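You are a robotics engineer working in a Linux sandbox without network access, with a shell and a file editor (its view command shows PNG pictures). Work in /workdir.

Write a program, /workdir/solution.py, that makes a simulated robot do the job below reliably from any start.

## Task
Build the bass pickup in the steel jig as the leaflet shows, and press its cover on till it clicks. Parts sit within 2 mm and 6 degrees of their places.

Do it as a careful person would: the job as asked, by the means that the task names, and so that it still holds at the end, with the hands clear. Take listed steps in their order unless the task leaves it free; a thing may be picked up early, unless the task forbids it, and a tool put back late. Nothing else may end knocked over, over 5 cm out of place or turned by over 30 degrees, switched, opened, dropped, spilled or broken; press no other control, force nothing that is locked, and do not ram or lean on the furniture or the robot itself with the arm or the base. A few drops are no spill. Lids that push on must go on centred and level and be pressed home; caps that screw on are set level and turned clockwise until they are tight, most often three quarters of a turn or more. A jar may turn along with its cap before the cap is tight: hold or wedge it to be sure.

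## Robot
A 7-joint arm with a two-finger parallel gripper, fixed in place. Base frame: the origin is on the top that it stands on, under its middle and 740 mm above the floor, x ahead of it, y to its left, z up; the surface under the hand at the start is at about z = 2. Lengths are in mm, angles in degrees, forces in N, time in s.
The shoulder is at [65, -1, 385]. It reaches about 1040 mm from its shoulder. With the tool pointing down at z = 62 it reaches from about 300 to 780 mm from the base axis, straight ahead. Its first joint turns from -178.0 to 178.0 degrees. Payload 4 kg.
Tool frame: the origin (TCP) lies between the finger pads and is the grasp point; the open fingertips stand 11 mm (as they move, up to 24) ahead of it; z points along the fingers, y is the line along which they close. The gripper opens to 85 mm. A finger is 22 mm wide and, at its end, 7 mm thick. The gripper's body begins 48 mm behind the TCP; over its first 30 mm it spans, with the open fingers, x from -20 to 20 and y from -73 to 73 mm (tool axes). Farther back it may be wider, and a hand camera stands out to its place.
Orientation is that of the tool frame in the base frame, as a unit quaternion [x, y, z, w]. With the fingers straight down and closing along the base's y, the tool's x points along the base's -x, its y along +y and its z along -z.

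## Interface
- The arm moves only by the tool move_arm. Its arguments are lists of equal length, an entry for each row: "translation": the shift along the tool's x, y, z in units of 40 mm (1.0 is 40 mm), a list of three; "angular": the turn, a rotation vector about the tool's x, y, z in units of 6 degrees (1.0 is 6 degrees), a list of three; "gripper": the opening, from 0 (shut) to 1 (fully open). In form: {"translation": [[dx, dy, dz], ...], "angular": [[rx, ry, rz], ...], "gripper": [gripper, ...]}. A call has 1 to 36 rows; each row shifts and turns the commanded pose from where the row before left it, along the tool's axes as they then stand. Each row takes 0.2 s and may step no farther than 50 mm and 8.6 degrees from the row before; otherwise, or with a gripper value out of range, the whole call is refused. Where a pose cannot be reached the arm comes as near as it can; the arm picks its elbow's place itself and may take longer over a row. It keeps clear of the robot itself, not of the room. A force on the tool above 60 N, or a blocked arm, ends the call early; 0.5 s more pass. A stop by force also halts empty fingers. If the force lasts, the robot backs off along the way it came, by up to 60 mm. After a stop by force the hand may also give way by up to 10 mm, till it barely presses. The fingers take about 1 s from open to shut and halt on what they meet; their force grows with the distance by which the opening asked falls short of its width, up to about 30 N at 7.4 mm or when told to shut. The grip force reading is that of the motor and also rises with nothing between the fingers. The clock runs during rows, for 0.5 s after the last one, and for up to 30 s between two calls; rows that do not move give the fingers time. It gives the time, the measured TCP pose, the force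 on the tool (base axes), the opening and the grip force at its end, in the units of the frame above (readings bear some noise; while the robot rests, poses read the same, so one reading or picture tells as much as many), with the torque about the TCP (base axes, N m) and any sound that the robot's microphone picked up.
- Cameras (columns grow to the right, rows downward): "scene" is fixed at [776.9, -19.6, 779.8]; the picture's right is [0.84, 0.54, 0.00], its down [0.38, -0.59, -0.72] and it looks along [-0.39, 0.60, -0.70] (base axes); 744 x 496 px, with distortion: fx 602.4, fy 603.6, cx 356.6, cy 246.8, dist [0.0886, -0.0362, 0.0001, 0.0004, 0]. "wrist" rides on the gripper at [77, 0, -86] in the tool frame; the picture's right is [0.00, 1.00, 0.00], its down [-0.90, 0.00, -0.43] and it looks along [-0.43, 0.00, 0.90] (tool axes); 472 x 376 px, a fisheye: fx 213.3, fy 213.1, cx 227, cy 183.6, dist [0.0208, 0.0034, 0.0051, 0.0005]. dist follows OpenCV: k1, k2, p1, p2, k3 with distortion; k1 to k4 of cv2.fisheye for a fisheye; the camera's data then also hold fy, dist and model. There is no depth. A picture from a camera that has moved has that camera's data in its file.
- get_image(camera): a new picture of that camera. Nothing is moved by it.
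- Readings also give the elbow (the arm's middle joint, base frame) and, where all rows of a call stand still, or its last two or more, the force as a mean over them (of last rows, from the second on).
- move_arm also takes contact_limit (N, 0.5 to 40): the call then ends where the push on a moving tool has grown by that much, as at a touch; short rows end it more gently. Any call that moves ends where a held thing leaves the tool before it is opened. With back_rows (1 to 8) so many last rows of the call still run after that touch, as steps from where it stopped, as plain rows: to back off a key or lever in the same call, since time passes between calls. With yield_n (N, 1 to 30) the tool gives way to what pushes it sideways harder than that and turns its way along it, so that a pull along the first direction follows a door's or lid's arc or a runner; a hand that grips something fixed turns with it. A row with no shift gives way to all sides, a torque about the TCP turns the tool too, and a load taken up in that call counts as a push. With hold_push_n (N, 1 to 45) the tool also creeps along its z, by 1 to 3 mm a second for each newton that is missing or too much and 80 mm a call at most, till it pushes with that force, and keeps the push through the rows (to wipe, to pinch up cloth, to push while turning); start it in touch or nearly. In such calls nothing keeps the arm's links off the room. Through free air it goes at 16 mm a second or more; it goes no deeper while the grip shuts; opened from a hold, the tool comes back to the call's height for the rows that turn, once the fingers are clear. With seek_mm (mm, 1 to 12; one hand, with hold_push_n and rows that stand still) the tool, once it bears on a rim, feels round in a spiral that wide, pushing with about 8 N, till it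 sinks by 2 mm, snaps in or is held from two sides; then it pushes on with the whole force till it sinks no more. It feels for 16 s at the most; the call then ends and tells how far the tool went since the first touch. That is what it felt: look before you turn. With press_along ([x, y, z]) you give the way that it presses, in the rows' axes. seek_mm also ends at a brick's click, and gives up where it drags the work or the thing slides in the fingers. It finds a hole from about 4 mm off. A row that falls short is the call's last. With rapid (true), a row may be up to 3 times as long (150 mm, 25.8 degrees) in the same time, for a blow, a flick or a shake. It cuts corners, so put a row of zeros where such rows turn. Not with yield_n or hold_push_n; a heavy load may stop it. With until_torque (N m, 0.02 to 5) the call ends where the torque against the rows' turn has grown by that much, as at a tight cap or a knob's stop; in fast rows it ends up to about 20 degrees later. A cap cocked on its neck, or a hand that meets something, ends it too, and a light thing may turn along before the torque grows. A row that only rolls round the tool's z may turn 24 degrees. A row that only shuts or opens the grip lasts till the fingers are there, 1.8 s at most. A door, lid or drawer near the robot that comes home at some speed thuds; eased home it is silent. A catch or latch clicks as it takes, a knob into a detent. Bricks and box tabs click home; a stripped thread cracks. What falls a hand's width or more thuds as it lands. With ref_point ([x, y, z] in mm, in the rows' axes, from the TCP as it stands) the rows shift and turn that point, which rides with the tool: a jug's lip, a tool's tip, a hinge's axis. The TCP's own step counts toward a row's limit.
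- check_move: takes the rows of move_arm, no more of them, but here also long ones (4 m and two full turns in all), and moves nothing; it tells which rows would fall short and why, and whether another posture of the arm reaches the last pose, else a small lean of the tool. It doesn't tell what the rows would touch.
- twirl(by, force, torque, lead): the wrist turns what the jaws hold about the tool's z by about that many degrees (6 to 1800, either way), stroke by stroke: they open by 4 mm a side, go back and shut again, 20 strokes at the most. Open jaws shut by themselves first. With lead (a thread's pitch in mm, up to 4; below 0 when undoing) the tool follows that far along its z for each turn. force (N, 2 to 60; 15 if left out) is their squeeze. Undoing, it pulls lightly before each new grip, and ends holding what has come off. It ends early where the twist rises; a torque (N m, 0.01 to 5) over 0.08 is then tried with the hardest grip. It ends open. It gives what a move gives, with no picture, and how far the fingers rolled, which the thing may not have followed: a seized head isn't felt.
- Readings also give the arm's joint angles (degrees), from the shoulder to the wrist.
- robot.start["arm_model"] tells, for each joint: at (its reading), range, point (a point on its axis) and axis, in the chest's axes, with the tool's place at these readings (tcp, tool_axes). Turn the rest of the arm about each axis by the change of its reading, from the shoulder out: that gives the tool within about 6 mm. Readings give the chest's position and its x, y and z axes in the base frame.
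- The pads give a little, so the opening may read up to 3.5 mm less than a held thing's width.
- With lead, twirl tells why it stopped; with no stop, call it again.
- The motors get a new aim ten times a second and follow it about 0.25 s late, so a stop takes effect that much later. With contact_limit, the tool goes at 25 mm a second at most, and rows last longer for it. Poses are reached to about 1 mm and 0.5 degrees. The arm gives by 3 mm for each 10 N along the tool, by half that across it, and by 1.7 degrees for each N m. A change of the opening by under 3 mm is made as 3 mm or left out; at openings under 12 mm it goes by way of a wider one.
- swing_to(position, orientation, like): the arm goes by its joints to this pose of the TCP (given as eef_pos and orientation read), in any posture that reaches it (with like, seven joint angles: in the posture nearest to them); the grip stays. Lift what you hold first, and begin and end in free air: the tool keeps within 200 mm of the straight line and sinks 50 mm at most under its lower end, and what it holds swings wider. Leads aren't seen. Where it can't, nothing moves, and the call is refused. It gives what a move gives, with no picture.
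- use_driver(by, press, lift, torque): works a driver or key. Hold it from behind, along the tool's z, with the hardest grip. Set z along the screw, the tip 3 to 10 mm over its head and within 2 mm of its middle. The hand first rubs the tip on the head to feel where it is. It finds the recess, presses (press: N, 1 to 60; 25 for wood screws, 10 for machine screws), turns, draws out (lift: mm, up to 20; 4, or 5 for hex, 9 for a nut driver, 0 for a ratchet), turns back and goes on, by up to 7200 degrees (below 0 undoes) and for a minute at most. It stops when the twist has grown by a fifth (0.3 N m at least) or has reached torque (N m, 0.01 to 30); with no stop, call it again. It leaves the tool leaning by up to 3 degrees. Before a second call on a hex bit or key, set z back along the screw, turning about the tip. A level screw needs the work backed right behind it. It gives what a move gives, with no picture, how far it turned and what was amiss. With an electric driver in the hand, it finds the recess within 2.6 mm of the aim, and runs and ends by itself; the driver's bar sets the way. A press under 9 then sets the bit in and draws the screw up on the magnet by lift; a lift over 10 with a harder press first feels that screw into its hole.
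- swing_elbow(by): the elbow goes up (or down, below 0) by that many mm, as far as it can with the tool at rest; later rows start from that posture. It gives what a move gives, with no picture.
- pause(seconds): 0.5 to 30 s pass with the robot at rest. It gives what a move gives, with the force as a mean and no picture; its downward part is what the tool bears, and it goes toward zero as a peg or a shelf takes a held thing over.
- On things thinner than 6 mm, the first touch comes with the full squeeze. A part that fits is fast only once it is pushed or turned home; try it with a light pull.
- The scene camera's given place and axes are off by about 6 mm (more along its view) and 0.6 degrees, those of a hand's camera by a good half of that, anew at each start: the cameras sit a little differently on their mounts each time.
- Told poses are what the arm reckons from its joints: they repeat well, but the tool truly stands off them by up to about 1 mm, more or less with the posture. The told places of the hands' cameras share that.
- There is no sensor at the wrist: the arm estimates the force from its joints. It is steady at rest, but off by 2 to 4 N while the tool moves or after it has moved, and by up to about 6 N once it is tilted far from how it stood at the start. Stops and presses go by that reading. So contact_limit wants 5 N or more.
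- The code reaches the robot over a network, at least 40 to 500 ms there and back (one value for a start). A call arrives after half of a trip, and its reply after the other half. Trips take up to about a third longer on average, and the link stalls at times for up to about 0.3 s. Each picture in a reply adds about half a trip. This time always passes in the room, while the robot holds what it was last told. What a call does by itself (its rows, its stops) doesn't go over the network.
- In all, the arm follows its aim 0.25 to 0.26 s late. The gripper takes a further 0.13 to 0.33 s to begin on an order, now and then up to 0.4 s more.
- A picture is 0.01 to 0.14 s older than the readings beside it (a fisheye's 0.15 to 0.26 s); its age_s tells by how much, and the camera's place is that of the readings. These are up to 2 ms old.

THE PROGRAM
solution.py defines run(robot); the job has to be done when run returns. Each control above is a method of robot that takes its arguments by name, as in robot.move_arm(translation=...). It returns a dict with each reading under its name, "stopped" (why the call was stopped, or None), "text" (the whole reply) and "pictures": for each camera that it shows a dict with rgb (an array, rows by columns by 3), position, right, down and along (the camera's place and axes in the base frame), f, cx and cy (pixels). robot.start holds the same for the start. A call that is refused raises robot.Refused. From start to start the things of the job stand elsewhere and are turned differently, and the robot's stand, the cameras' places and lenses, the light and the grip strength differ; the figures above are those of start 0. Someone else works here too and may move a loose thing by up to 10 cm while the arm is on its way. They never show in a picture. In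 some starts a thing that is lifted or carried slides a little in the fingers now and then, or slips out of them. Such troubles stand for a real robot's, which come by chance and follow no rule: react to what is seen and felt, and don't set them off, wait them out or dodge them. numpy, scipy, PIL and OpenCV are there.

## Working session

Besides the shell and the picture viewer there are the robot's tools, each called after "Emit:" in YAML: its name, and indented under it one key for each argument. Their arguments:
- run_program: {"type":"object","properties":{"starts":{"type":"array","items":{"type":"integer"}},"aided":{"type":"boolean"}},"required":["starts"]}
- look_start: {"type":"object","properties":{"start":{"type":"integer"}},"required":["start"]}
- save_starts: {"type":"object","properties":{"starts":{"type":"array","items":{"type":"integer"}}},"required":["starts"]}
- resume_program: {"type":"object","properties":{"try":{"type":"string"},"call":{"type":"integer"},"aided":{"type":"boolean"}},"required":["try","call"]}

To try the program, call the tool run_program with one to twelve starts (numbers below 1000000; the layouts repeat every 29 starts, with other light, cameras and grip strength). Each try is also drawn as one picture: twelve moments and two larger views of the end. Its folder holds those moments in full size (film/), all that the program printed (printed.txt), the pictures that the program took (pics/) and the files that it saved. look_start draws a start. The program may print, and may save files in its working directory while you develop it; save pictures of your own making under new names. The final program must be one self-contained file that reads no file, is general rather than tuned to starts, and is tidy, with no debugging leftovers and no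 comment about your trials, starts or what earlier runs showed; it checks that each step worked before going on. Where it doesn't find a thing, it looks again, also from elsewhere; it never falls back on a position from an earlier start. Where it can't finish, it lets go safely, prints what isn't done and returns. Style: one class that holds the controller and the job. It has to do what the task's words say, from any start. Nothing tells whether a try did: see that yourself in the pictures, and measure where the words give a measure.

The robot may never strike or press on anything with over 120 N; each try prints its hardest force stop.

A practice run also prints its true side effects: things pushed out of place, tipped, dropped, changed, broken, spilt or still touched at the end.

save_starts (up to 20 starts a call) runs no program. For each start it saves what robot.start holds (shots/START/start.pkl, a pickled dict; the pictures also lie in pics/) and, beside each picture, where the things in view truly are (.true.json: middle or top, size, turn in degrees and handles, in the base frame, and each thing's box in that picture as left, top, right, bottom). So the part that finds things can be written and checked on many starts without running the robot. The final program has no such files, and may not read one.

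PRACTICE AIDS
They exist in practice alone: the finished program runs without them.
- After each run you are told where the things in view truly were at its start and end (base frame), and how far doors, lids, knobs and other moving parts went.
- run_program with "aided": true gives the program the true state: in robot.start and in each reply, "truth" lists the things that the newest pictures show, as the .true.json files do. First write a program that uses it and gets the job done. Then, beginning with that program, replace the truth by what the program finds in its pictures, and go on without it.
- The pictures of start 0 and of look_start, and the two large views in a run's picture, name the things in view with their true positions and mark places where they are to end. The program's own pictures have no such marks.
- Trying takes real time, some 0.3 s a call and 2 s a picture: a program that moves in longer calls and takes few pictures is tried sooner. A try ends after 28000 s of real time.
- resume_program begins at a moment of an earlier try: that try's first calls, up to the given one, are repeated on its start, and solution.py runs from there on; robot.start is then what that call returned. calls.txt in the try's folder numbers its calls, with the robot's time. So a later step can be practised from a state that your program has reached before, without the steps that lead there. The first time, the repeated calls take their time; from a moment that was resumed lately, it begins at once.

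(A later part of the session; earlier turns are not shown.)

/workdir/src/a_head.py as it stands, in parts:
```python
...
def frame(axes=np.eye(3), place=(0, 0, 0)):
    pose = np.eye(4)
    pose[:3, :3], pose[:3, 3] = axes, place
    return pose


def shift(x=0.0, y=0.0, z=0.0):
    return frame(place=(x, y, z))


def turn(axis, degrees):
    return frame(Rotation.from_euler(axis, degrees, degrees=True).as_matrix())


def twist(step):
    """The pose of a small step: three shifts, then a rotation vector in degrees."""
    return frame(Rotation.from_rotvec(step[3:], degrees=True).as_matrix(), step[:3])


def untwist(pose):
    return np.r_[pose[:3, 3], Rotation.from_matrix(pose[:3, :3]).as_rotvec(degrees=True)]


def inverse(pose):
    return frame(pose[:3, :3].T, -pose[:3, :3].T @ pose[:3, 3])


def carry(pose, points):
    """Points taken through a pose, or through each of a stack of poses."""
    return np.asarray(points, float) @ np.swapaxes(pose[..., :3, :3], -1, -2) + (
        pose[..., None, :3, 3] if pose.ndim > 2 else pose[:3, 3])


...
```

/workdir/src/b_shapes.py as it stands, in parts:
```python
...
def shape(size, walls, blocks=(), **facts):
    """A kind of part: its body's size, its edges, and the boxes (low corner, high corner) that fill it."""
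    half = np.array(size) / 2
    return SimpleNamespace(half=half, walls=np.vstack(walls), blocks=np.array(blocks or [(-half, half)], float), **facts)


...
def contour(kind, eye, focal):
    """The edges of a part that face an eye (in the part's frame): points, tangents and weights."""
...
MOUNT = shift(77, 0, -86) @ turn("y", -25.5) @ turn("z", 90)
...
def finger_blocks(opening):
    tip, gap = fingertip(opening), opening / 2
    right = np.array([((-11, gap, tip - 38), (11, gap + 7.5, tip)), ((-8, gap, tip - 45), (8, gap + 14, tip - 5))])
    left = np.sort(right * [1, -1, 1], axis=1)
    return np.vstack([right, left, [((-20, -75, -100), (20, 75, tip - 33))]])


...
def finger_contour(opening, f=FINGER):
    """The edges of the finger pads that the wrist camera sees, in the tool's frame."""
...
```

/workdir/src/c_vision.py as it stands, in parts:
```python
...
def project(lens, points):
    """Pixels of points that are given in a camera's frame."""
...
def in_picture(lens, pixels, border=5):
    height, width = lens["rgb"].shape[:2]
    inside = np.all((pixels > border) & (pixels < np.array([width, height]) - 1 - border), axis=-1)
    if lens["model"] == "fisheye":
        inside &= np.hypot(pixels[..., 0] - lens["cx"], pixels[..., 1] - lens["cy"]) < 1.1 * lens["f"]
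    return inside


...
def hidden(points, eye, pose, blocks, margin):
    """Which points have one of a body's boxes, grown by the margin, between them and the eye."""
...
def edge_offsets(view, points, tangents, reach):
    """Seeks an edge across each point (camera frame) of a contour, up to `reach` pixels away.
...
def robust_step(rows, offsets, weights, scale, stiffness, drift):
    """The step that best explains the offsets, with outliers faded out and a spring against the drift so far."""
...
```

```bash
cd /workdir && cat src/b_shapes.py src/c_vision.py dev/collect.py
```

```text
# ---------------------------------------------------------------- the parts and the hand

def polygon(corners, spacing=2.0):
    """Points with their outward normals along a counter-clockwise polygon."""
    corners, rows = np.array(corners, float), []
    for a, b in zip(corners, np.roll(corners, -1, axis=0)):
        length, way = np.linalg.norm(b - a), unit(b - a)
        rows += [[*(a + s * way), way[1], -way[0]]
                 for s in np.linspace(1.2, length - 1.2, max(2, int(length / spacing)))]
    return np.array(rows)


def rectangle(x0, x1, half_y, spacing=2.0):
    return polygon([(x1, -half_y), (x1, half_y), (x0, half_y), (x0, -half_y)], spacing)


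def rounded(half_x, half_y, radius):
    rows = []
    for angle in np.radians(np.arange(7.5, 360, 15)):
        normal = np.array([np.cos(angle), np.sin(angle)])
        rows.append([*(np.sign(normal) * [half_x - radius, half_y - radius] + radius * normal), *normal])
    for side in (1, -1):
        rows += [[x, side * half_y, 0, side] for x in np.arange(1 - half_x + radius, half_x - radius, 2.0)]
        rows += [[side * half_x, y, side, 0] for y in np.arange(1 - half_y + radius, half_y - radius, 2.0)]
    return np.array(rows)


def bore(x, y, radius):
    rows = rounded(radius, radius, radius)[::1 if radius > 4 else 2]
    return rows * [1, 1, -1, -1] + [x, y, 0, 0]


def wall(outline, top, bottom, bevel=0.0, hole=False, weight=1.0):
    """Rows of x, y, normal x, normal y, top, bottom, mirroring bevel, whether it is a hole, weight."""
    return np.c_[outline, np.tile([top, bottom, bevel, hole, weight], (len(outline), 1))]


def shape(size, walls, blocks=(), **facts):
    """A kind of part: its body's size, its edges, and the boxes (low corner, high corner) that fill it."""
    half = np.array(size) / 2
    return SimpleNamespace(half=half, walls=np.vstack(walls), blocks=np.array(blocks or [(-half, half)], float), **facts)


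BORE_X, ROW_Y, PEG_X, PIN_X = (-28.5, -9.5, 9.5, 28.5), 10.8, 19.0, 54.0
BORES = list(itertools.product(BORE_X, (-ROW_Y, ROW_Y)))
PLATE_CORNER = [(61, 7), (50, 11), (47, 23), (44, 26)]
PLATE_SIDE = PLATE_CORNER + [(-x, y) for x, y in PLATE_CORNER[::-1]]

SHAPES = {
    "board": shape((470, 235, 8), [wall(rectangle(-235, 235, 117.5, 6), 4, -4)]),
    "jig": shape(
        (150, 80, 12),
        [wall(rectangle(-75, 75, 40), 6, -6, bevel=1.3)]
        + [wall(rectangle(*xs, 15), 12, 6, bevel=1.0, weight=0.5) for xs in ((38.6, 63.4), (-63.4, -38.6))],
        [((-75, -40, -6), (75, 40, 6)), ((38.6, -15, 6), (63.4, 15, 12)), ((-63.4, -15, 6), (-38.6, 15, 12))]
        + [((x - 2, -2, 12), (x + 2, 2, 20)) for x in (-PIN_X, PIN_X)]
        + [((x - 2, y - 2, 6), (x + 2, y + 2, 12)) for x in (-30, 30) for y in (-18.6, 18.6)]),
    "magnet": shape((76, 32, 6), [wall(rectangle(-38, 38, 16), 3, -3)]),
    "plate": shape(
        (122, 52, 3),
        [wall(polygon(PLATE_SIDE + [(-x, -y) for x, y in PLATE_SIDE]), 1.5, -1.5)]
        + [wall(bore(x, y, 5.5), 1.5, -1.5, hole=True) for x, y in BORES]
        + [wall(bore(x, 0, 2.6), 1.5, -1.5, hole=True) for x in (-PIN_X, PIN_X)],
        [((-49, -26, -1.5), (49, 26, 1.5)), ((-61, -10, -1.5), (61, 10, 1.5))]
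        + [((x - 1.5, y - 1.5, 1.5), (x + 1.5, y + 1.5, 10.5)) for x in (-PEG_X, PEG_X) for y in (-ROW_Y, ROW_Y)]),
    "coil": shape(
        (82.8, 20.8, 13),
        [wall(rounded(41.4, 10.4, 10.4), 6.5, -6.5)]
        + [wall(bore(x, 0, 5.5), 6.5, -6.5, hole=True) for x in BORE_X]
        + [wall(bore(x, 0, 2.2), 6.5, -6.5, hole=True) for x in (-PEG_X, PEG_X)]),
    "pole": shape((9.5, 9.5, 20), [wall(rounded(4.75, 4.75, 4.75), 10, -10, bevel=0.6)]),
    "cover": shape(
        (89.8, 48.6, 16),
        [wall(rounded(44.9, 24.4, 6.6), 8, -8)] + [wall(bore(x, y, 5.0), 8, 6.5, hole=True) for x, y in BORES]),
}


def contour(kind, eye, focal):
    """The edges of a part that face an eye (in the part's frame): points, tangents and weights."""
    x, y, nx, ny, top, bottom, bevel, hole, weight = SHAPES[kind].walls.T
    side = 1.0 if eye[2] >= 0 else -1.0
    if side < 0:
        top, bottom = bottom, top
    out, over = (eye[0] - x) * nx + (eye[1] - y) * ny, (eye[2] - top) * side
    distance = np.sqrt((eye[0] - x) ** 2 + (eye[1] - y) ** 2 + over ** 2)
    facing = out / np.maximum(np.hypot(out, over), 1e-6)
    span = focal * np.abs(top - bottom) * facing / distance
    clear = weight * np.where((bevel > 0) & (np.abs(facing) < 0.12), 0.25, 1.0)
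    layers = [(bevel, top, clear * ((span <= 0) & (over > 0))),
              (0, (top + bottom) / 2, 0.5 * clear * ((span > 0) & (span < 1.5) & ((over > 0) | (hole == 0)))),
              (0, top - side * bevel, np.where(span < 3, 0.2, 0.5) * clear * ((span >= 1.5) & ((over > 0) | (hole == 0)))),
              (0, bottom, 0.3 * weight * ((span >= 3) & (hole == 0)))]
    points = np.vstack([np.c_[x - inset * nx, y - inset * ny, z] for inset, z, _ in layers])
    tangents = np.tile(np.c_[-ny, nx, 0 * nx], (len(layers), 1))
    weights = np.concatenate([w for _, _, w in layers])
    if kind == "pole" and np.hypot(*eye[:2]) > 15:
        radius = SHAPES[kind].half[0]
        angles = np.arctan2(eye[1], eye[0]) + np.array([1, -1]) * np.arccos(radius / np.hypot(*eye[:2]))
        flanks = np.array([[radius * np.cos(a), radius * np.sin(a), z] for a in angles for z in range(-8, 9, 2)])
        points, tangents = np.vstack([points, flanks]), np.vstack([tangents, np.tile(UP, (len(flanks), 1))])
        weights = np.r_[weights, np.full(len(flanks), 0.6)]
    return points[weights > 0], tangents[weights > 0], weights[weights > 0]


FULL_OPENING = 85.0
MOUNT = shift(77, 0, -86) @ turn("y", -25.5) @ turn("z", 90)


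def fingertip(opening):
    """How far the fingertips stand ahead of the TCP; they swing forward as they close."""
    return 24.3 - 57 * (1 - np.sqrt(1 - ((opening / 2 - 5.5) / 57) ** 2))


def finger_blocks(opening):
    tip, gap = fingertip(opening), opening / 2
    right = np.array([((-11, gap, tip - 38), (11, gap + 7.5, tip)), ((-8, gap, tip - 45), (8, gap + 14, tip - 5))])
    left = np.sort(right * [1, -1, 1], axis=1)
    return np.vstack([right, left, [((-20, -75, -100), (20, 75, tip - 33))]])


FINGER = dict(far=-11.0, inner=0.0, end=0.0, cap=-1.5, outer=7.0, crease=1.0, bracket=-6.0)


def finger_contour(opening, f=FINGER):
    """The edges of the finger pads that the wrist camera sees, in the tool's frame."""
    tip, gap = fingertip(opening), opening / 2
    rows = [[10, gap + y, tip + f["cap"], 0, 1, 0] for y in np.arange(2, 6, 0.5)]
    rows += [[7.5, gap + y, tip + f["bracket"], 0, 1, 0] for y in np.arange(8.5, 11, 0.5)]
    rows += [[11, gap + f["outer"], tip - z, 0, 0, 1] for z in range(5, 34, 2)]
    if opening > 15:
        rows += [[11, gap + f["crease"], tip - z, 0, 0, 1] for z in range(8, 34, 3)]
        rows += [[f["far"], gap + f["inner"], tip - z, 0, 0, 1] for z in range(7, 30, 2)]
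        rows += [[x, gap + f["inner"], tip + f["end"], 1, 0, 0] for x in range(-5, 7, 1)]
    rows = np.array(rows, float)
    rows = np.vstack([rows, rows * [1, -1, 1, 1, 1, 1]])
    return rows[:, :3], rows[:, 3:], np.ones(len(rows))


# ---------------------------------------------------------------- pictures

def project(lens, points):
    """Pixels of points that are given in a camera's frame."""
    x, y, z = np.moveaxis(points, -1, 0)
    k = lens["dist"]
    if lens["model"] == "fisheye":
        radius = np.hypot(x, y) + 1e-9
        angle = np.arctan2(radius, z)
        square = angle * angle
        scale = angle * (1 + square * (k[0] + square * (k[1] + square * (k[2] + square * k[3])))) / radius
    else:
        depth = np.maximum(z, 1e-3)
        square = np.minimum((x * x + y * y) / depth ** 2, 1.5)
        scale = (1 + square * (k[0] + square * (k[1] + square * k[4]))) / depth
    return np.stack([lens["cx"] + lens["f"] * scale * x, lens["cy"] + lens["fy"] * scale * y], axis=-1)


def in_picture(lens, pixels, border=5):
    height, width = lens["rgb"].shape[:2]
    inside = np.all((pixels > border) & (pixels < np.array([width, height]) - 1 - border), axis=-1)
    if lens["model"] == "fisheye":
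        inside &= np.hypot(pixels[..., 0] - lens["cx"], pixels[..., 1] - lens["cy"]) < 1.1 * lens["f"]
    return inside


def sample(image, pixels, method=cv2.INTER_LINEAR):
    """The image's values at a two-dimensional array of pixels."""
    return cv2.remap(image, pixels.astype(np.float32), None, method, borderMode=cv2.BORDER_REPLICATE)


def hidden(points, eye, pose, blocks, margin):
    """Which points have one of a body's boxes, grown by the margin, between them and the eye."""
    back = inverse(pose)
    start = carry(back, eye)
    ray = carry(back, points) - start
    ray = np.where(np.abs(ray) < 1e-9, 1e-9, ray)
    covered = np.zeros(ray.shape[:-1], bool)
    for low, high in blocks:
        a, b = (low - margin - start) / ray, (high + margin - start) / ray
        enter, leave = np.minimum(a, b).max(axis=-1), np.maximum(a, b).min(axis=-1)
        covered |= (enter < leave) & (enter < 1) & (leave > 0)
    return covered


def edge_offsets(view, points, tangents, reach):
    """Seeks an edge across each point (camera frame) of a contour, up to `reach` pixels away.

    Gives the offsets in pixels, how a shift of each point changes its offset, and the edges' strength (0 to 1).
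    """
    pixels = project(view.lens, points)
    along = unit(project(view.lens, points + 0.1 * tangents) - pixels)
    across = along[:, ::-1] * [1, -1]
    normals = unit(np.cross(points, tangents))
    slope = normals * np.sum((project(view.lens, points + 0.1 * normals) - pixels) * across, axis=1)[:, None] / 0.1
    steps = np.arange(-np.ceil(reach) - 1.5, np.ceil(reach) + 1.6, 0.5)
    line = pixels[:, None] + steps[None, :, None] * across[:, None]
    profile = sum(sample(view.image, line + k * along[:, None], cv2.INTER_CUBIC) for k in (-0.8, 0, 0.8)) / 3
    change = np.linalg.norm(profile[:, 3:] - profile[:, :-3], axis=2)
    places = steps[3:] - 0.75
    peaks = (change[:, 1:-1] >= change[:, 2:]) & (change[:, 1:-1] > change[:, :-2])
    merit = peaks * change[:, 1:-1] * np.exp(-(places[1:-1] / reach) ** 2)
    rows, best = np.arange(len(points)), merit.argmax(axis=1) + 1
    before, peak, after = (change[rows, best + k] for k in (-1, 0, 1))
    offsets = places[best] + np.clip(0.25 * (before - after) / np.minimum(before - 2 * peak + after, -1e-6), -0.5, 0.5)
    brightness = profile[rows, best + 1].mean(axis=1)
    strength = np.clip((peak - 3.5) / (4 + 0.12 * brightness), 0, 1) * peaks[rows, best - 1]
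    return offsets, slope, strength


def robust_step(rows, offsets, weights, scale, stiffness, drift):
    """The step that best explains the offsets, with outliers faded out and a spring against the drift so far."""
    step = np.zeros(rows.shape[1])
    for width in (3 * scale, 1.5 * scale, scale, scale):
        trust = weights / (1 + ((offsets - rows @ step) / width) ** 2) ** 1.5
        normal = rows.T @ (rows * trust[:, None]) + np.diag(stiffness)
        step = np.linalg.solve(normal, rows.T @ (trust * offsets) - stiffness * drift)
    return step


def chroma(rgb):
    """Blue against red, and green against both, as logarithms: they hardly change with shade."""
    red, green, blue = np.moveaxis(np.log(rgb + 6.0), -1, 0)
    return np.stack([blue - red, green - (red + blue) / 2], axis=-1)


import pickle, json
class Job:
    def __init__(s,robot):
        s.robot=robot; s.last=robot.start; s.aim=s.tool(); s.opening=85; s.log=[]
        m=robot.start['arm_model']; P=np.array(m['point']); ch=np.array(robot.start['chest position'])
        s.sh=np.array([P[0][0],P[0][1],P[1][2]])+ch
        s.L=[np.linalg.norm(P[3]-P[1]),np.linalg.norm(P[5]-P[3]),np.linalg.norm(np.array(m['tcp'])-P[5])]
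    def tool(s): return frame(Rotation.from_quat(s.last['orientation']).as_matrix(),s.last['eef_pos'])
    def ok(s,T):
        d=np.linalg.norm(T[:3,3]-s.L[2]*T[:3,2]-s.sh); return 255<d<724
    def go(s,T,opening=None,step=45):
        if opening is not None: wait=int(abs(opening-s.opening)/15); s.opening=opening
        else: wait=0
        d=untwist(inverse(s.aim)@T); n=int(max(1,wait,np.ceil(np.linalg.norm(d[:3])/step),np.ceil(np.linalg.norm(d[3:])/8.5)))
        P=[s.aim@twist(d*k/n) for k in range(n+1)]; rows=np.array([untwist(inverse(a)@b) for a,b in zip(P,P[1:])]+[np.zeros(6)])
        s.last=s.robot.move_arm(translation=(rows[:,:3]/40).tolist(),angular=(rows[:,3:]/6).tolist(),gripper=[s.opening/85]*len(rows))
        s.aim=T
        print('go',T[:3,3].round(),untwist(inverse(T)@s.tool()).round(1),s.last['joint angles'],s.last['clock'],s.last['stopped'])
        if s.last['stopped'] or 'out of reach' in s.last['text']: print(s.last['text']); s.aim=s.tool()
    def shot(s,tag):
        r=s.robot.get_image(camera='wrist'); s.log.append((tag,r['pictures']['wrist'],s.last,r.get('truth')))
def run(robot):
    j=Job(robot); th={t['name']:t for t in robot.start['truth']}
    m=th['bar magnet']; yaw=m['yaw']; B=shift(*m['centre'][:2])@turn('z',yaw)@shift(165,-70)
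    for u,v,w in zip((-190,-110,-30,50,130,210),(-65,65,-65,65,-65,65),(85,55,25,0,40,85)):
        c=carry(B,[u,v,260])
        for lean in range(0,31,5):
            T=hand_down(yaw)@turn('y',lean); T[:3,3]=c-T[:3,:3]@MOUNT[:3,3]
            if j.ok(T): break
        if u==-190: j.go(moved(T,[0,0,max(0,j.aim[2,3]-T[2,3]-60)]))
        j.go(T,w); j.shot('survey')
    if EXTRA:
        p=np.array(th['base plate']['centre']); az=heading(p-j.sh)
        for b,w,lean in ((az-130,85,0),(az-90,60,20),(az-45,30,-10),(az,85,0),(az+45,10,20),(az+90,50,-10),(az+130,85,0),(az,85,0)):
            T=hand_down(b)@turn('y',lean); T[:3,3]=p*[1,1,0]+[0,0,75]-T[:3,0]*[35,35,0]
            if j.ok(T): j.go(T,w); j.shot('cal')
    pickle.dump((j.log,robot.start),open('shots.pkl','wb'))
```

```bash
cd /workdir && cat dev/ex.py && cat dev/v0.py
```

```text
import numpy as np, time, pickle, os, sys
from scipy.spatial.transform import Rotation as Rot
def down(yaw,lean=0):
    return Rot.from_euler('z',yaw,degrees=True)*Rot.from_quat([0,1,0,0])*Rot.from_euler('y',-lean,degrees=True)
CAM=np.array([77,0,-86.])
class C:
    def __init__(s,robot):
        s.r=robot; s.last=robot.start; s.g=1.0; s.shots=[]
        s.sync()
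        m=robot.start['arm_model']; P=np.array(m['point']); ch=np.array(robot.start['chest position'])
        s.sh=np.array([P[0][0],P[0][1],P[1][2]])+ch
        s.L=[np.linalg.norm(P[3]-P[1]),np.linalg.norm(P[5]-P[3]),np.linalg.norm(np.array(m['tcp'])-P[5])]
    def sync(s):
        s.p=np.array(s.last['eef_pos']); s.R=Rot.from_quat(s.last['orientation'])
    def ik(s,p,R):
        M=R.as_matrix(); w=np.array(p)-s.L[2]*M[:,2]-s.sh
        az=np.arctan2(w[1],w[0]); r=np.hypot(w[0],w[1]); d=np.linalg.norm(w); a,b=s.L[:2]
        c=(d*d-a*a-b*b)/(2*a*b)
        if abs(c)>1: return None
        q4=np.arccos(c); q2=np.arctan2(r,w[2])-np.arctan2(b*np.sin(q4),a+b*np.cos(q4))
        F=Rot.from_euler('ZY',[az,q2+q4]).as_matrix()
        e=Rot.from_matrix(F.T@M).as_euler('ZYZ')
        q=np.degrees([az,q2,0,q4,-e[0],e[1],-(e[2]+np.pi)])
        return (q+180)%360-180
    def rep(s,tag,p,R):
        l=s.last
        extra=[x for x in l['text'].split('\n') if not x.split(':')[0] in ('clock','eef_pos','orientation','wrist_force','moment','grip_width','grasp_force','joint angles','elbow','chest position','chest axes',"joints allow a turn about the tool's z of")]
        print(tag,np.round(p,1),'err',(np.array(l['eef_pos'])-p).round(2),(R.inv()*Rot.from_quat(l['orientation'])).as_rotvec(degrees=True).round(2),l['stopped'],l['clock'],l['wrist_force'],l['grip_width'],l['joint angles'] if tag=='swing' else '',extra)
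    def swing(s,p,R):
        q=s.ik(p,R)
        if q is None or abs(q[6])>170: print('no ik',p,q); return False
        try: s.last=s.r.swing_to(position=list(map(float,p)),orientation=R.as_quat().tolist(),like=q.tolist())
        except s.r.Refused as e: print('refused',e); return False
        s.p=np.array(p,float); s.R=R
        print('like',q.round(1)); s.rep('swing',s.p,R); return True
    def go(s,p,R=None,g=None,step=35,hold=0,quiet=False,**kw):
        p=np.array(p,float)
        if R is None: R=s.R
        if g is not None: s.g=g
        rv=(s.R.inv()*R).as_rotvec(degrees=True)
        n=int(max(1,np.ceil(np.linalg.norm(p-s.p)/step),np.ceil(np.linalg.norm(rv)/8)))
        T=[];A=[];Rc=s.R
        for i in range(n):
            T.append((Rc.inv().apply((p-s.p)/n)/40).tolist());A.append((rv/n/6).tolist())
            Rc=Rc*Rot.from_rotvec(rv/n,degrees=True)
        T+=[[0,0,0]]*hold;A+=[[0,0,0]]*hold
        s.last=s.r.move_arm(translation=T,angular=A,gripper=[s.g]*len(T),**kw)
        s.p=p;s.R=R
        if not quiet: s.rep('go',p,R)
        if s.last['stopped'] or 'out of reach' in s.last['text']: s.sync(); return False
        return True
    def shot(s,tag,cam='wrist'):
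        r=s.r.get_image(camera=cam)
        s.shots.append((tag,r['pictures'][cam],s.last,r.get('truth')))
        return r
    def save(s): pickle.dump(s.shots,open('shots.pkl','wb'))
import numpy as np, cv2, pickle
from scipy.spatial.transform import Rotation as Rot
def proj(p,P,cal=None):
    R=np.array([p['right'],p['down'],p['along']]).T; t=np.array(p['position'])
    u,_,vt=np.linalg.svd(R); R=u@vt
    if cal is not None:
        t=t+R@cal[:3]; R=R@Rot.from_rotvec(cal[3:]).as_matrix()
    q=(P-t)@R
    if p['model']=='fisheye':
        r=np.hypot(q[...,0],q[...,1])+1e-9; th=np.arctan2(r,q[...,2]); k=p['dist']; t2=th*th
        s=th*(1+t2*(k[0]+t2*(k[1]+t2*(k[2]+t2*k[3]))))/r
        return np.stack([p['cx']+p['f']*s*q[...,0],p['cy']+p['fy']*s*q[...,1]],-1)
    x=q[...,0]/q[...,2];y=q[...,1]/q[...,2];k=p['dist'];r2=x*x+y*y
    d=1+r2*(k[0]+r2*(k[1]+r2*k[4]))
    return np.stack([p['cx']+p['f']*(x*d+2*k[2]*x*y+k[3]*(r2+2*x*x)),p['cy']+p['fy']*(y*d+k[2]*(r2+2*y*y)+2*k[3]*x*y)],-1)
def rect(p,c,R,w,h,res,cal=None,grid=10):
    xs=(np.arange(int(w*res))+.5)/res-w/2; ys=h/2-(np.arange(int(h*res))+.5)/res
    X,Y=np.meshgrid(xs,ys); P=np.array(c)+np.stack([X,Y,0*X],-1)@R.T
    uv=proj(p,P,cal).astype(np.float32)
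    im=cv2.remap(np.ascontiguousarray(p['rgb'][...,::-1]),uv[...,0],uv[...,1],cv2.INTER_CUBIC)
    if grid:
        for x in np.arange(-(w//2//grid)*grid,w/2,grid):
            for y in np.arange(-(h//2//grid)*grid,h/2,grid):
                cv2.circle(im,(int((x+w/2)*res),int((h/2-y)*res)),1,(0,0,255) if x and y else (0,255,0),-1)
    return im
def rz(a): return Rot.from_euler('z',a,degrees=True).as_matrix()
```

```bash
cd /workdir && cat > dev/sheet.py <<'E'
import pickle,sys,numpy as np,cv2
log,start=pickle.load(open(sys.argv[1],'rb'))
ims=[l[1]['rgb'][...,::-1] for l in log if len(sys.argv)<4 or l[0]==sys.argv[3]]
while len(ims)%3: ims.append(ims[0]*0)
cv2.imwrite(sys.argv[2],np.vstack([np.hstack(ims[i:i+3]) for i in range(0,len(ims),3)]))
E
python dev/sheet.py runs/008_start29/shots.pkl tmp/a.png survey; python dev/sheet.py runs/008_start50/shots.pkl tmp/b.png survey;  python dev/sheet.py runs/008_start52/shots.pkl tmp/c.png cal; cat runs/008_start50/printed.txt | cut -c1-200 | head -30; python - <<'E'
import pickle
log,start=pickle.load(open('/workdir/runs/008_start29/shots.pkl','rb'))
print({k:v for k,v in log[0][1].items() if k!='rgb'})
print({k:v for k,v in log[0][2].items() if k not in('truth',)})
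for t in start['truth']: print(t)
E
```

```text
go [380. 313. 286.] [ 0.4  0.  -0.3 -0.2  0.3 -0. ] [54.8, 25.6, 15.2, 97.4, -7.9, 57.7, 53.2] 3.1 None
go [380. 313. 174.] [ 0.1 -0.6  0.3  0.1 -0.1 -0.2] [53.1, 36.1, 13.1, 104.8, -12.0, 40.4, 56.8] 4.7 None
go [250. 393. 174.] [ 0.5 -0.2 -0.2  0.   0.  -0.2] [73.9, 35.2, 14.2, 106.9, -12.9, 39.4, 38.0] 6.5 None
go [380. 473. 174.] [ 0.3  0.2 -0.1  0.1 -0.1 -0.2] [63.5, 48.7, 14.4, 77.1, -13.1, 55.9, 43.7] 8.3 None
go [250. 553. 174.] [ 0.4 -0.2  0.2  0.   0.  -0.2] [78.0, 50.2, 13.8, 73.6, -12.5, 57.6, 27.8] 10.2 None
go [380. 633. 174.] [ 0.1  0.2 -0.5  0.1 -0.1 -0.2] [65.9, 70.9, 14.4, 26.4, -13.7, 83.6, 30.6] 12.1 None
go [250. 729. 162.] [ 0.5 -0.3 -0.1 -0.3  0.1  0.1] [77.3, 69.3, 12.3, 33.2, -15.1, 68.6, 20.4] 14.0 None
go [214. 609.  75.] [-0.2  0.  -0.1 -0.   0.2  0.1] [93.0, 68.2, 40.5, 64.1, -43.1, 61.9, -108.4] 18.6 None
go [201. 589.  75.] [-0.3 -0.6 -0.4  0.1  0.2  0.1] [105.2, 70.0, 43.1, 66.6, -24.1, 57.3, -88.0] 20.8 None
go [203. 564.  75.] [ 0.3  0.2 -0.5  0.1  0.2  0.1] [79.6, 63.1, 16.3, 66.8, -24.6, 60.9, -28.9] 23.2 None
go [223. 546.  75.] [ 0.2 -0.7 -0.7  0.1  0.1 -0.2] [78.5, 57.3, 9.6, 79.5, -11.9, 44.2, 9.0] 25.3 None
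go [249. 551.  75.] [ 0.  -0.3 -0.2 -0.1  0.  -0.1] [50.4, 56.9, -19.9, 91.5, -0.6, 22.3, 58.8] 27.5 None
go [266. 570.  75.] [-0.   0.8 -0.5 -0.   0.   0.4] [70.8, 61.9, -8.9, 69.5, 23.0, 51.6, 73.2] 30.0 None
go [265. 594.  75.] [-0.  -0.7  0.  -0.1  0.1  0.1] [59.8, 66.4, -25.5, 62.7, 28.1, 56.5, 116.2] 32.0 None
go [223. 546.  75.] [ 0.7 -0.2 -0.7  0.2  0.1  0.2] [76.8, 57.1, 6.6, 79.6, -8.3, 43.5, 6.1] 36.1 None
{'position': array([381.3, 290.4, 258.8]), 'right': array([ 1.    , -0.0023, -0.0038]), 'down': array([-4.000e-04, -9.024e-01,  4.309e-01]), 'along': array([-0.0045, -0.4309, -0.9024]), 'f': 213.3, 'cx': 227.0, 'cy': 183.6, 'fy': 213.1, 'dist': array([0.0208, 0.0034, 0.0051, 0.0005]), 'model': 'fisheye', 'age_s': 0.194}
{'stopped': None, 'text': "clock: 4.6\neef_pos: [380.0, 213.2, 173.9]\norientation: [0.708, 0.707, -0.001, -0.001]\nwrist_force: [-2.8, 1.6, -0.2]\nmoment: [-0.07, -0.32, 0.08]\ngrip_width: 85.1\ngrasp_force: 0.1\njoint angles: [41.7, 30.7, 11.4, 116.7, -10.7, 33.7, 67.0]\nelbow: [225.1, 139.0, 745.9]\njoints allow a turn about the tool's z of: [300.0, -180.0]\nchest position: [0.1, 0.1, 384.8]\nchest axes: [[1.0, 0.0, 0.0], [0.0, 1.0, 0.0], [0.0, 0.0, 1.0]]", 'clock': 4.6, 'eef_pos': [380.0, 213.2, 173.9], 'orientation': [0.708, 0.707, -0.001, -0.001], 'wrist_force': [-2.8, 1.6, -0.2], 'moment': [-0.07, -0.32, 0.08], 'grip_width': 85.1, 'grasp_force': 0.1, 'joint angles': [41.7, 30.7, 11.4, 116.7, -10.7, 33.7, 67.0], 'elbow': [225.1, 139.0, 745.9], "joints allow a turn about the tool's z of": [300.0, -180.0], 'chest position': [0.1, 0.1, 384.8], 'chest axes': [[1.0, 0.0, 0.0], [0.0, 1.0, 0.0], [0.0, 0.0, 1.0]], 'pictures': {}}
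{'name': 'pickup jig', 'centre': [365.0, 486.0, 23.0], 'size': [150.0, 80.0, 26.0], 'yaw': 146.0, 'tilt': 0, 'foot_top_z': [10.0, 36.0]}
{'name': 'bar magnet', 'centre': [245.0, 315.0, 21.0], 'size': [76.0, 32.0, 6.0], 'yaw': 90.0, 'tilt': 0, 'foot_top_z': [18.0, 24.0]}
{'name': 'base plate', 'centre': [233.0, 480.0, 24.0], 'size': [122.0, 52.0, 12.0], 'yaw': 90.0, 'tilt': 0, 'foot_top_z': [18.0, 30.0]}
{'name': 'wound coil', 'centre': [436.0, 701.0, 16.0], 'size': [83.0, 21.0, 13.0], 'yaw': 17.0, 'tilt': 11, 'foot_top_z': [1.0, 30.0]}
{'name': 'wound coil', 'centre': [323.0, 625.0, 17.0], 'size': [83.0, 21.0, 13.0], 'yaw': 89.0, 'tilt': 0, 'foot_top_z': [10.0, 23.0]}
{'name': 'pole piece', 'centre': [305.0, 340.0, 20.0], 'size': [10.0, 10.0, 20.0], 'yaw': 25.0, 'tilt': 0, 'foot_top_z': [10.0, 30.0]}
{'name': 'pole piece', 'centre': [182.0, 336.0, 12.0], 'size': [10.0, 10.0, 20.0], 'yaw': 28.0, 'tilt': 0, 'foot_top_z': [2.0, 22.0]}
{'name': 'pole piece', 'centre': [334.0, 381.0, 20.0], 'size': [10.0, 10.0, 20.0], 'yaw': -100.0, 'tilt': 0, 'foot_top_z': [10.0, 30.0]}
{'name': 'pole piece', 'centre': [455.0, 323.0, 12.0], 'size': [10.0, 10.0, 20.0], 'yaw': -50.0, 'tilt': 0, 'foot_top_z': [2.0, 22.0]}
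{'name': 'pole piece', 'centre': [232.0, 389.0, 20.0], 'size': [10.0, 10.0, 20.0], 'yaw': 140.0, 'tilt': 0, 'foot_top_z': [10.0, 30.0]}
{'name': 'pole piece', 'centre': [206.0, 226.0, 7.0], 'size': [10.0, 10.0, 20.0], 'yaw': -178.0, 'tilt': 90, 'foot_top_z': [1.0, 12.0]}
{'name': 'pole piece', 'centre': [176.0, 522.0, 12.0], 'size': [10.0, 10.0, 20.0], 'yaw': 165.0, 'tilt': 0, 'foot_top_z': [2.0, 22.0]}
{'name': 'pole piece', 'centre': [454.0, 251.0, 12.0], 'size': [10.0, 10.0, 20.0], 'yaw': 80.0, 'tilt': 0, 'foot_top_z': [2.0, 22.0]}
{'name': 'bass pickup cover', 'centre': [175.0, 644.0, 15.0], 'size': [90.0, 48.0, 16.0], 'yaw': -57.0, 'tilt': 7, 'foot_top_z': [2.0, 29.0]}
{'name': 'blue job board', 'centre': [315.0, 480.0, 10.0], 'size': [470.0, 235.0, 16.0], 'yaw': 90.0, 'tilt': 0, 'foot_top_z': [2.0, 18.0]}
{'name': 'polish bottle', 'centre': [380.0, 180.0, 52.0], 'size': [36.0, 36.0, 104.0], 'yaw': 90.0, 'tilt': 0, 'foot_top_z': [0.0, 104.0]}
```

View /workdir/tmp/a.png

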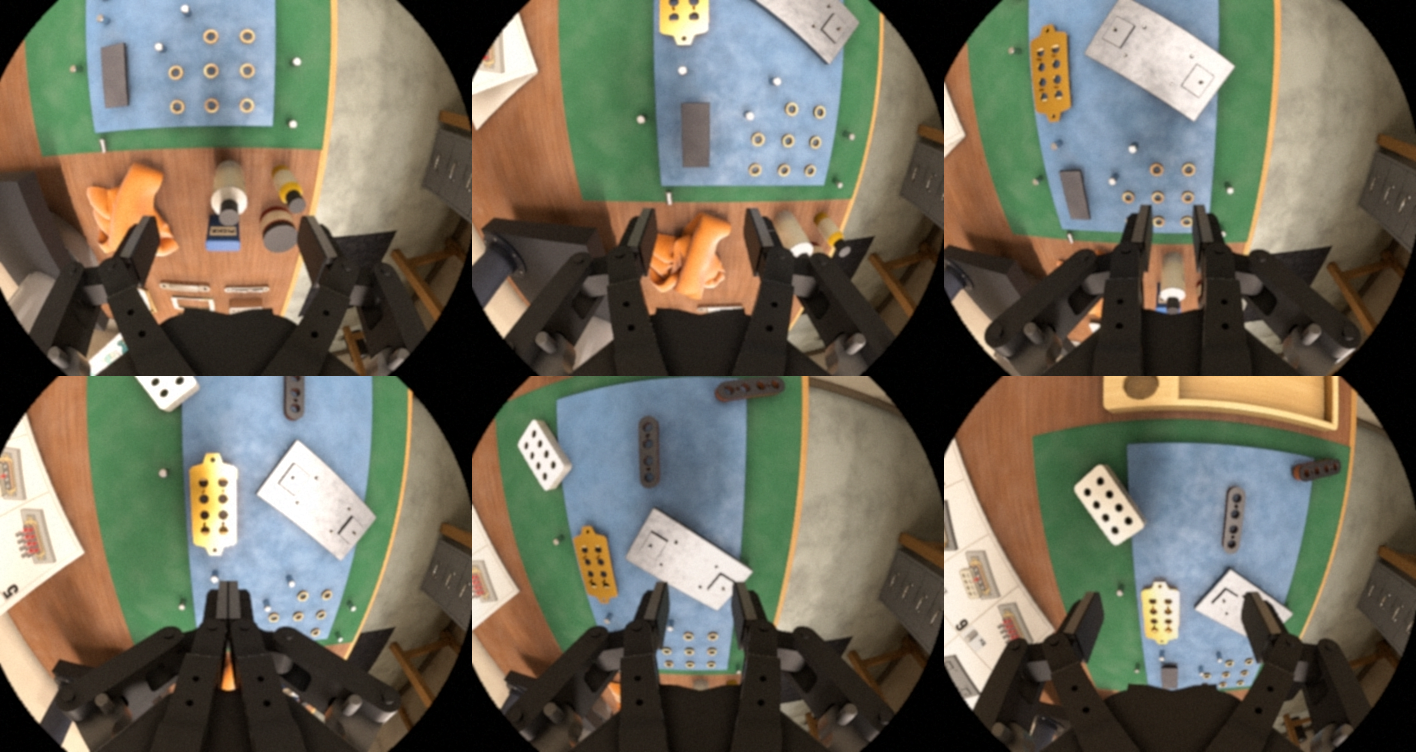

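View /workdir/tmp/b.png

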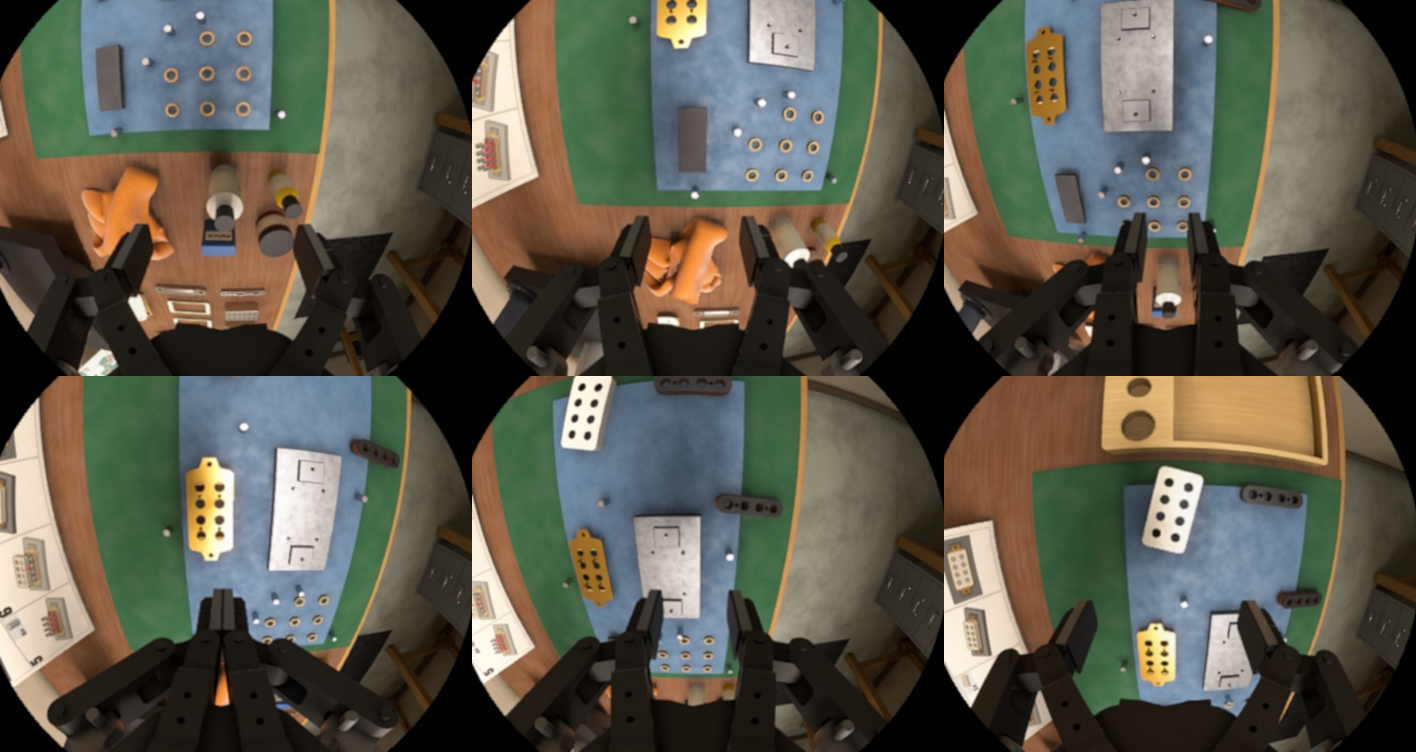

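View /workdir/tmp/c.png

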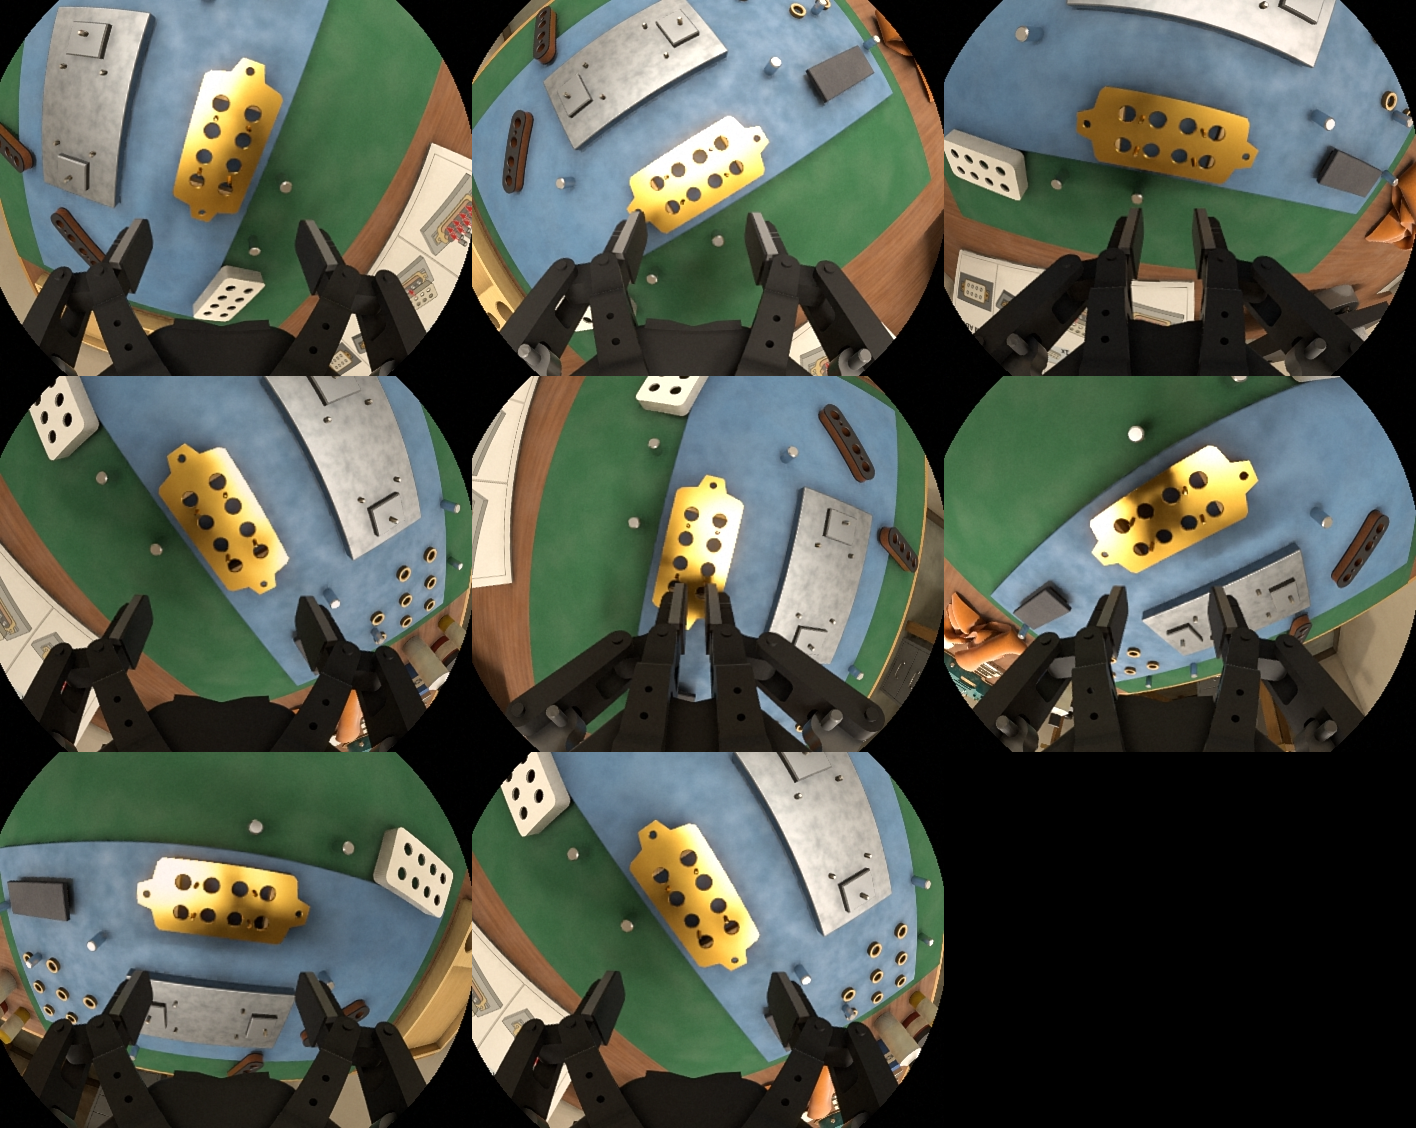

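```bash
cd /workdir && cat > src/d_fit.py <<'E'
def make_view(picture, reading):
    """A wrist picture with the tool's pose and the opening at which it was taken."""
    axes = Rotation.from_matrix(np.array([picture["right"], picture["down"], picture["along"]]).T).as_matrix()
    return SimpleNamespace(lens=picture, image=picture["rgb"].astype(np.float32), opening=reading["grip_width"],
                           tool=frame(axes @ MOUNT[:3, :3].T, reading["eef_pos"]), mount=MOUNT, held=None)


def edge_terms(view, to_camera, points, tangents, weights, reach):
    """For a contour in a body's frame: how the body's steps change the edge offsets, the offsets, the weights."""
    offsets, slope, strength = edge_offsets(view, carry(to_camera, points), tangents @ to_camera[:3, :3].T, reach)
    slope = slope @ to_camera[:3, :3]
    return np.c_[slope, np.radians(np.cross(points, slope))], offsets, weights * strength


def calibrate(views):
    """Where the wrist camera truly sits on the hand, by the edges of the fingers in its pictures."""
    mount, stiffness = MOUNT, 0.3 / np.array([2, 2, 5, 0.3, 0.3, 0.3]) ** 2
    for reach in (6, 5, 4, 2.5, 1.5, 1.5):
        terms = [edge_terms(view, inverse(mount), *finger_contour(view.opening), reach) for view in views]
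        rows, offsets, weights = (np.concatenate(term) for term in zip(*terms))
        axes = mount[:3, :3]
        rows = -np.c_[rows[:, :3] @ axes, (rows[:, 3:] - np.radians(np.cross(mount[:3, 3], rows[:, :3]))) @ axes]
        mount = mount @ twist(robust_step(rows, offsets, weights, reach / 3, stiffness, untwist(inverse(MOUNT) @ mount)))
    return mount
E
cat > dev/lib.py <<'E'
import sys,glob,pickle,os
ROOT='/workdir/'
def load(upto='z'):
    src='\n\n'.join(open(f).read() for f in sorted(glob.glob(ROOT+'src/*.py')) if os.path.basename(f)[0]<=upto)
    open(ROOT+'tmp/_all.py','w').write(src)
    g={}; exec(compile(src,ROOT+'tmp/_all.py','exec'),g); return g
globals().update({k:v for k,v in load().items() if not k.startswith('__')})
NAMES={'pickup jig':'jig','bar magnet':'magnet','base plate':'plate','wound coil':'coil','pole piece':'pole','bass pickup cover':'cover','blue job board':'board'}
def true_pose(t):
    k=NAMES[t['name']]; dz={'jig':-7,'plate':-4.5,'board':-4}.get(k,0)
    return shift(*t['centre'])@turn('z',t['yaw'])@shift(0,0,dz)
def crop(view,pts_cam,box,z=6,col=(0,0,255)):
    x0,y0,x1,y1=box
    im=cv2.resize(np.ascontiguousarray(view.lens['rgb'][y0:y1,x0:x1,::-1]),None,fx=z,fy=z,interpolation=cv2.INTER_CUBIC)
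    for p in project(view.lens,pts_cam): cv2.circle(im,(int((p[0]-x0+.5)*z),int((p[1]-y0+.5)*z)),1,col,-1)
    return im
def tile(ims,n):
    h=max(i.shape[0] for i in ims); w=max(i.shape[1] for i in ims)
    ims=[np.pad(i,((0,h-i.shape[0]),(0,w-i.shape[1]),(0,0))) for i in ims]
    while len(ims)%n: ims.append(ims[0]*0)
    return np.vstack([np.hstack(ims[i:i+n]) for i in range(0,len(ims),n)])
E
cat > dev/handeye.py <<'E'
from lib import *
np.set_printoptions(precision=2,suppress=True,linewidth=200)
def terms(kind,pose,view,reach):
    cam=view.tool@view.mount; tc=inverse(cam)@pose; eye=inverse(tc)[:3,3]
    p,t,w=contour(kind,eye,view.lens['f'])
    keep=in_picture(view.lens,project(view.lens,carry(tc,p)))&~hidden(carry(pose,p),cam[:3,3],view.tool,finger_blocks(view.opening),3)
    if keep.sum()<10: return None
    r,o,w=edge_terms(view,tc,p[keep],t[keep],w[keep],reach)
    s=r[:,:3]@tc[:3,:3].T; pc=carry(tc,p[keep])
    return r,-np.c_[s,np.radians(np.cross(pc,s))],o,w
out={}
for f in sorted(glob.glob(ROOT+'runs/008*/shots.pkl')):
    log,start=pickle.load(open(f,'rb'))
    views=[make_view(p,r) for _,p,r,_ in log]
    offs=np.array([p['position']-(v.tool@MOUNT)[:3,3] for (_,p,r,_),v in zip(log,views)])
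    th={NAMES.get(t['name']):t for t in log[-1][3]+start['truth'][:0]}
    for l in log:
        for t in l[3]: th.setdefault(NAMES.get(t['name']),t)
    kinds=[k for k in ('jig','plate','magnet','cover') if th[k]['tilt']<1]
    poses=[true_pose(th[k]) for k in kinds]; P0=[p.copy() for p in poses]; mount=MOUNT; n=len(kinds)
    for reach in (8,6,5,4,3,2,1.5,1.5,1.5):
        R=[];O=[];W=[]
        for v in views:
            v.mount=mount
            for i,k in enumerate(kinds):
                t=terms(k,poses[i],v,reach)
                if t is None: continue
                row=np.zeros((len(t[2]),6+6*n)); row[:,:6]=t[1]; row[:,6+6*i:12+6*i]=t[0]
                R.append(row);O.append(t[2]);W.append(t[3])
        R,O,W=map(np.concatenate,(R,O,W))
        st=np.r_[np.full(6,.1),np.tile([1,1,1,30,30,1],n)*(30 if reach>4 else 1)]
        dr=np.r_[np.zeros(6),np.concatenate([untwist(inverse(a)@b) for a,b in zip(P0,poses)])]
        s=robust_step(R,O,W,reach/3,st,dr)
        mount=mount@twist(s[:6]); poses=[p@twist(s[6+6*i:12+6*i]) for i,p in enumerate(poses)]
    print(f[-17:-10],'camoff',offs.mean(0),offs.std(0),'mount',untwist(inverse(MOUNT)@mount),'res',np.median(abs(O[W>.3])).round(2))
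    for k,a,b in zip(kinds,P0,poses): print('    ',k,b[:3,3]-a[:3,3],untwist(inverse(a)@b)[3:])
    out[f]=mount
pickle.dump(out,open(ROOT+'tmp/mounts.pkl','wb'))
E
cd dev && time python handeye.py
```

```text
start29 camoff [ 0.68  0.11 -1.17] [0.23 0.3  0.31] mount [ 0.25  0.75 -2.2  -0.22 -0.38 -0.08] res 0.3
     jig [ 0.39 -0.06  0.26] [ 0.01 -0.21 -0.29]
     plate [-0.06  0.5   0.03] [0.18 0.04 0.03]
     magnet [-0.17  0.39 -0.58] [-0.04 -0.    0.  ]
start30 camoff [ 0.74  0.01 -1.26] [0.25 0.23 0.16] mount [-1.18 -1.63  2.63 -0.19  0.4  -0.32] res 0.25
     jig [ 0.14 -0.3   0.24] [ 0.59 -0.01 -0.03]
     plate [-0.26 -0.12 -0.33] [ 0.12  0.02 -0.03]
     magnet [-0.5  -0.36 -0.62] [-0.03  0.06 -0.15]
start44 camoff [ 0.65 -0.26 -0.89] [0.24 0.22 0.23] mount [-2.53  1.99 -0.41  0.16  0.39 -0.03] res 0.27
     jig [ 0.27 -0.78 -0.11] [ 0.61 -0.02  0.07]
     plate [-0.02 -0.55 -0.55] [ 0.08  0.01 -0.04]
     magnet [-0.3  -0.47 -0.69] [-0.05 -0.02 -0.08]
     cover [-0.11 -0.86  0.5 ] [-0.13 -0.02  0.  ]
start50 camoff [ 0.8  -0.62 -1.44] [0.24 0.13 0.2 ] mount [ 1.76 -2.67  1.22  0.12  0.39 -0.05] res 0.26
     jig [ 0.66 -0.28 -0.34] [0.58 0.02 0.03]
     plate [ 0.27 -0.23 -0.88] [0.11 0.07 0.  ]
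     magnet [ 0.3  -0.2  -1.09] [ 0.01  0.03 -0.08]
     cover [ 0.29 -0.15  0.06] [-0.03 -0.02  0.01]
start52 camoff [ 0.33  0.87 -1.52] [0.3  0.21 0.14] mount [ 1.54  0.14  3.43  0.08  0.19 -0.36] res 0.26
     jig [ 0.62 -0.49 -0.41] [ 0.68  0.06 -0.05]
     plate [ 0.33 -0.15 -1.13] [ 0.07  0.11 -0.07]
     magnet [-0.07 -0.24 -0.89] [-0.01  0.04 -0.14]
start55 camoff [-0.78  0.41 -1.36] [0.15 0.14 0.21] mount [ 1.11  2.27 -1.06  0.33 -0.16 -0.01] res 0.23
     jig [ 0.39 -0.25  0.1 ] [-0.4   0.05  0.44]
     plate [ 0.3  -0.25 -0.67] [-0.06  0.06  0.07]
     magnet [ 0.22 -0.29 -0.58] [-0.03  0.02  0.  ]
     cover [ 0.13 -0.37 -0.06] [-0.06 -0.03  0.03]
real	0m4.088s
user	0m7.431s
sys	0m0.204s
```

```bash
cd /workdir/dev && cat > fing.py <<'E'
from lib import *
M=pickle.load(open(ROOT+'tmp/mounts.pkl','rb'))
f=[k for k in M if '52' in k][0]
log,start=pickle.load(open(f,'rb'))
ims=[]
for i in (6,7,8,10):
    v=make_view(log[i][1],log[i][2]); p,t,w=finger_contour(v.opening)
    pc=carry(inverse(M[f]),p); px=project(v.lens,pc); c=px[len(px)//2:].mean(0).astype(int)
    ims.append(crop(v,pc,(c[0]-25,c[1]-35,c[0]+25,c[1]+40),7))
for i in (6,7,8,10):
    v=make_view(log[i][1],log[i][2]); p,t,w=finger_contour(v.opening)
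    pc=carry(inverse(M[f]),p); px=project(v.lens,pc); c=px[len(px)//2:].mean(0).astype(int)
    ims.append((255*(crop(v,pc[:0],(c[0]-25,c[1]-35,c[0]+25,c[1]+40),7)/255.)**.6).astype(np.uint8))
cv2.imwrite(ROOT+'tmp/a.png',tile(ims,4))
E
python fing.py
```

```text
(no output)
```

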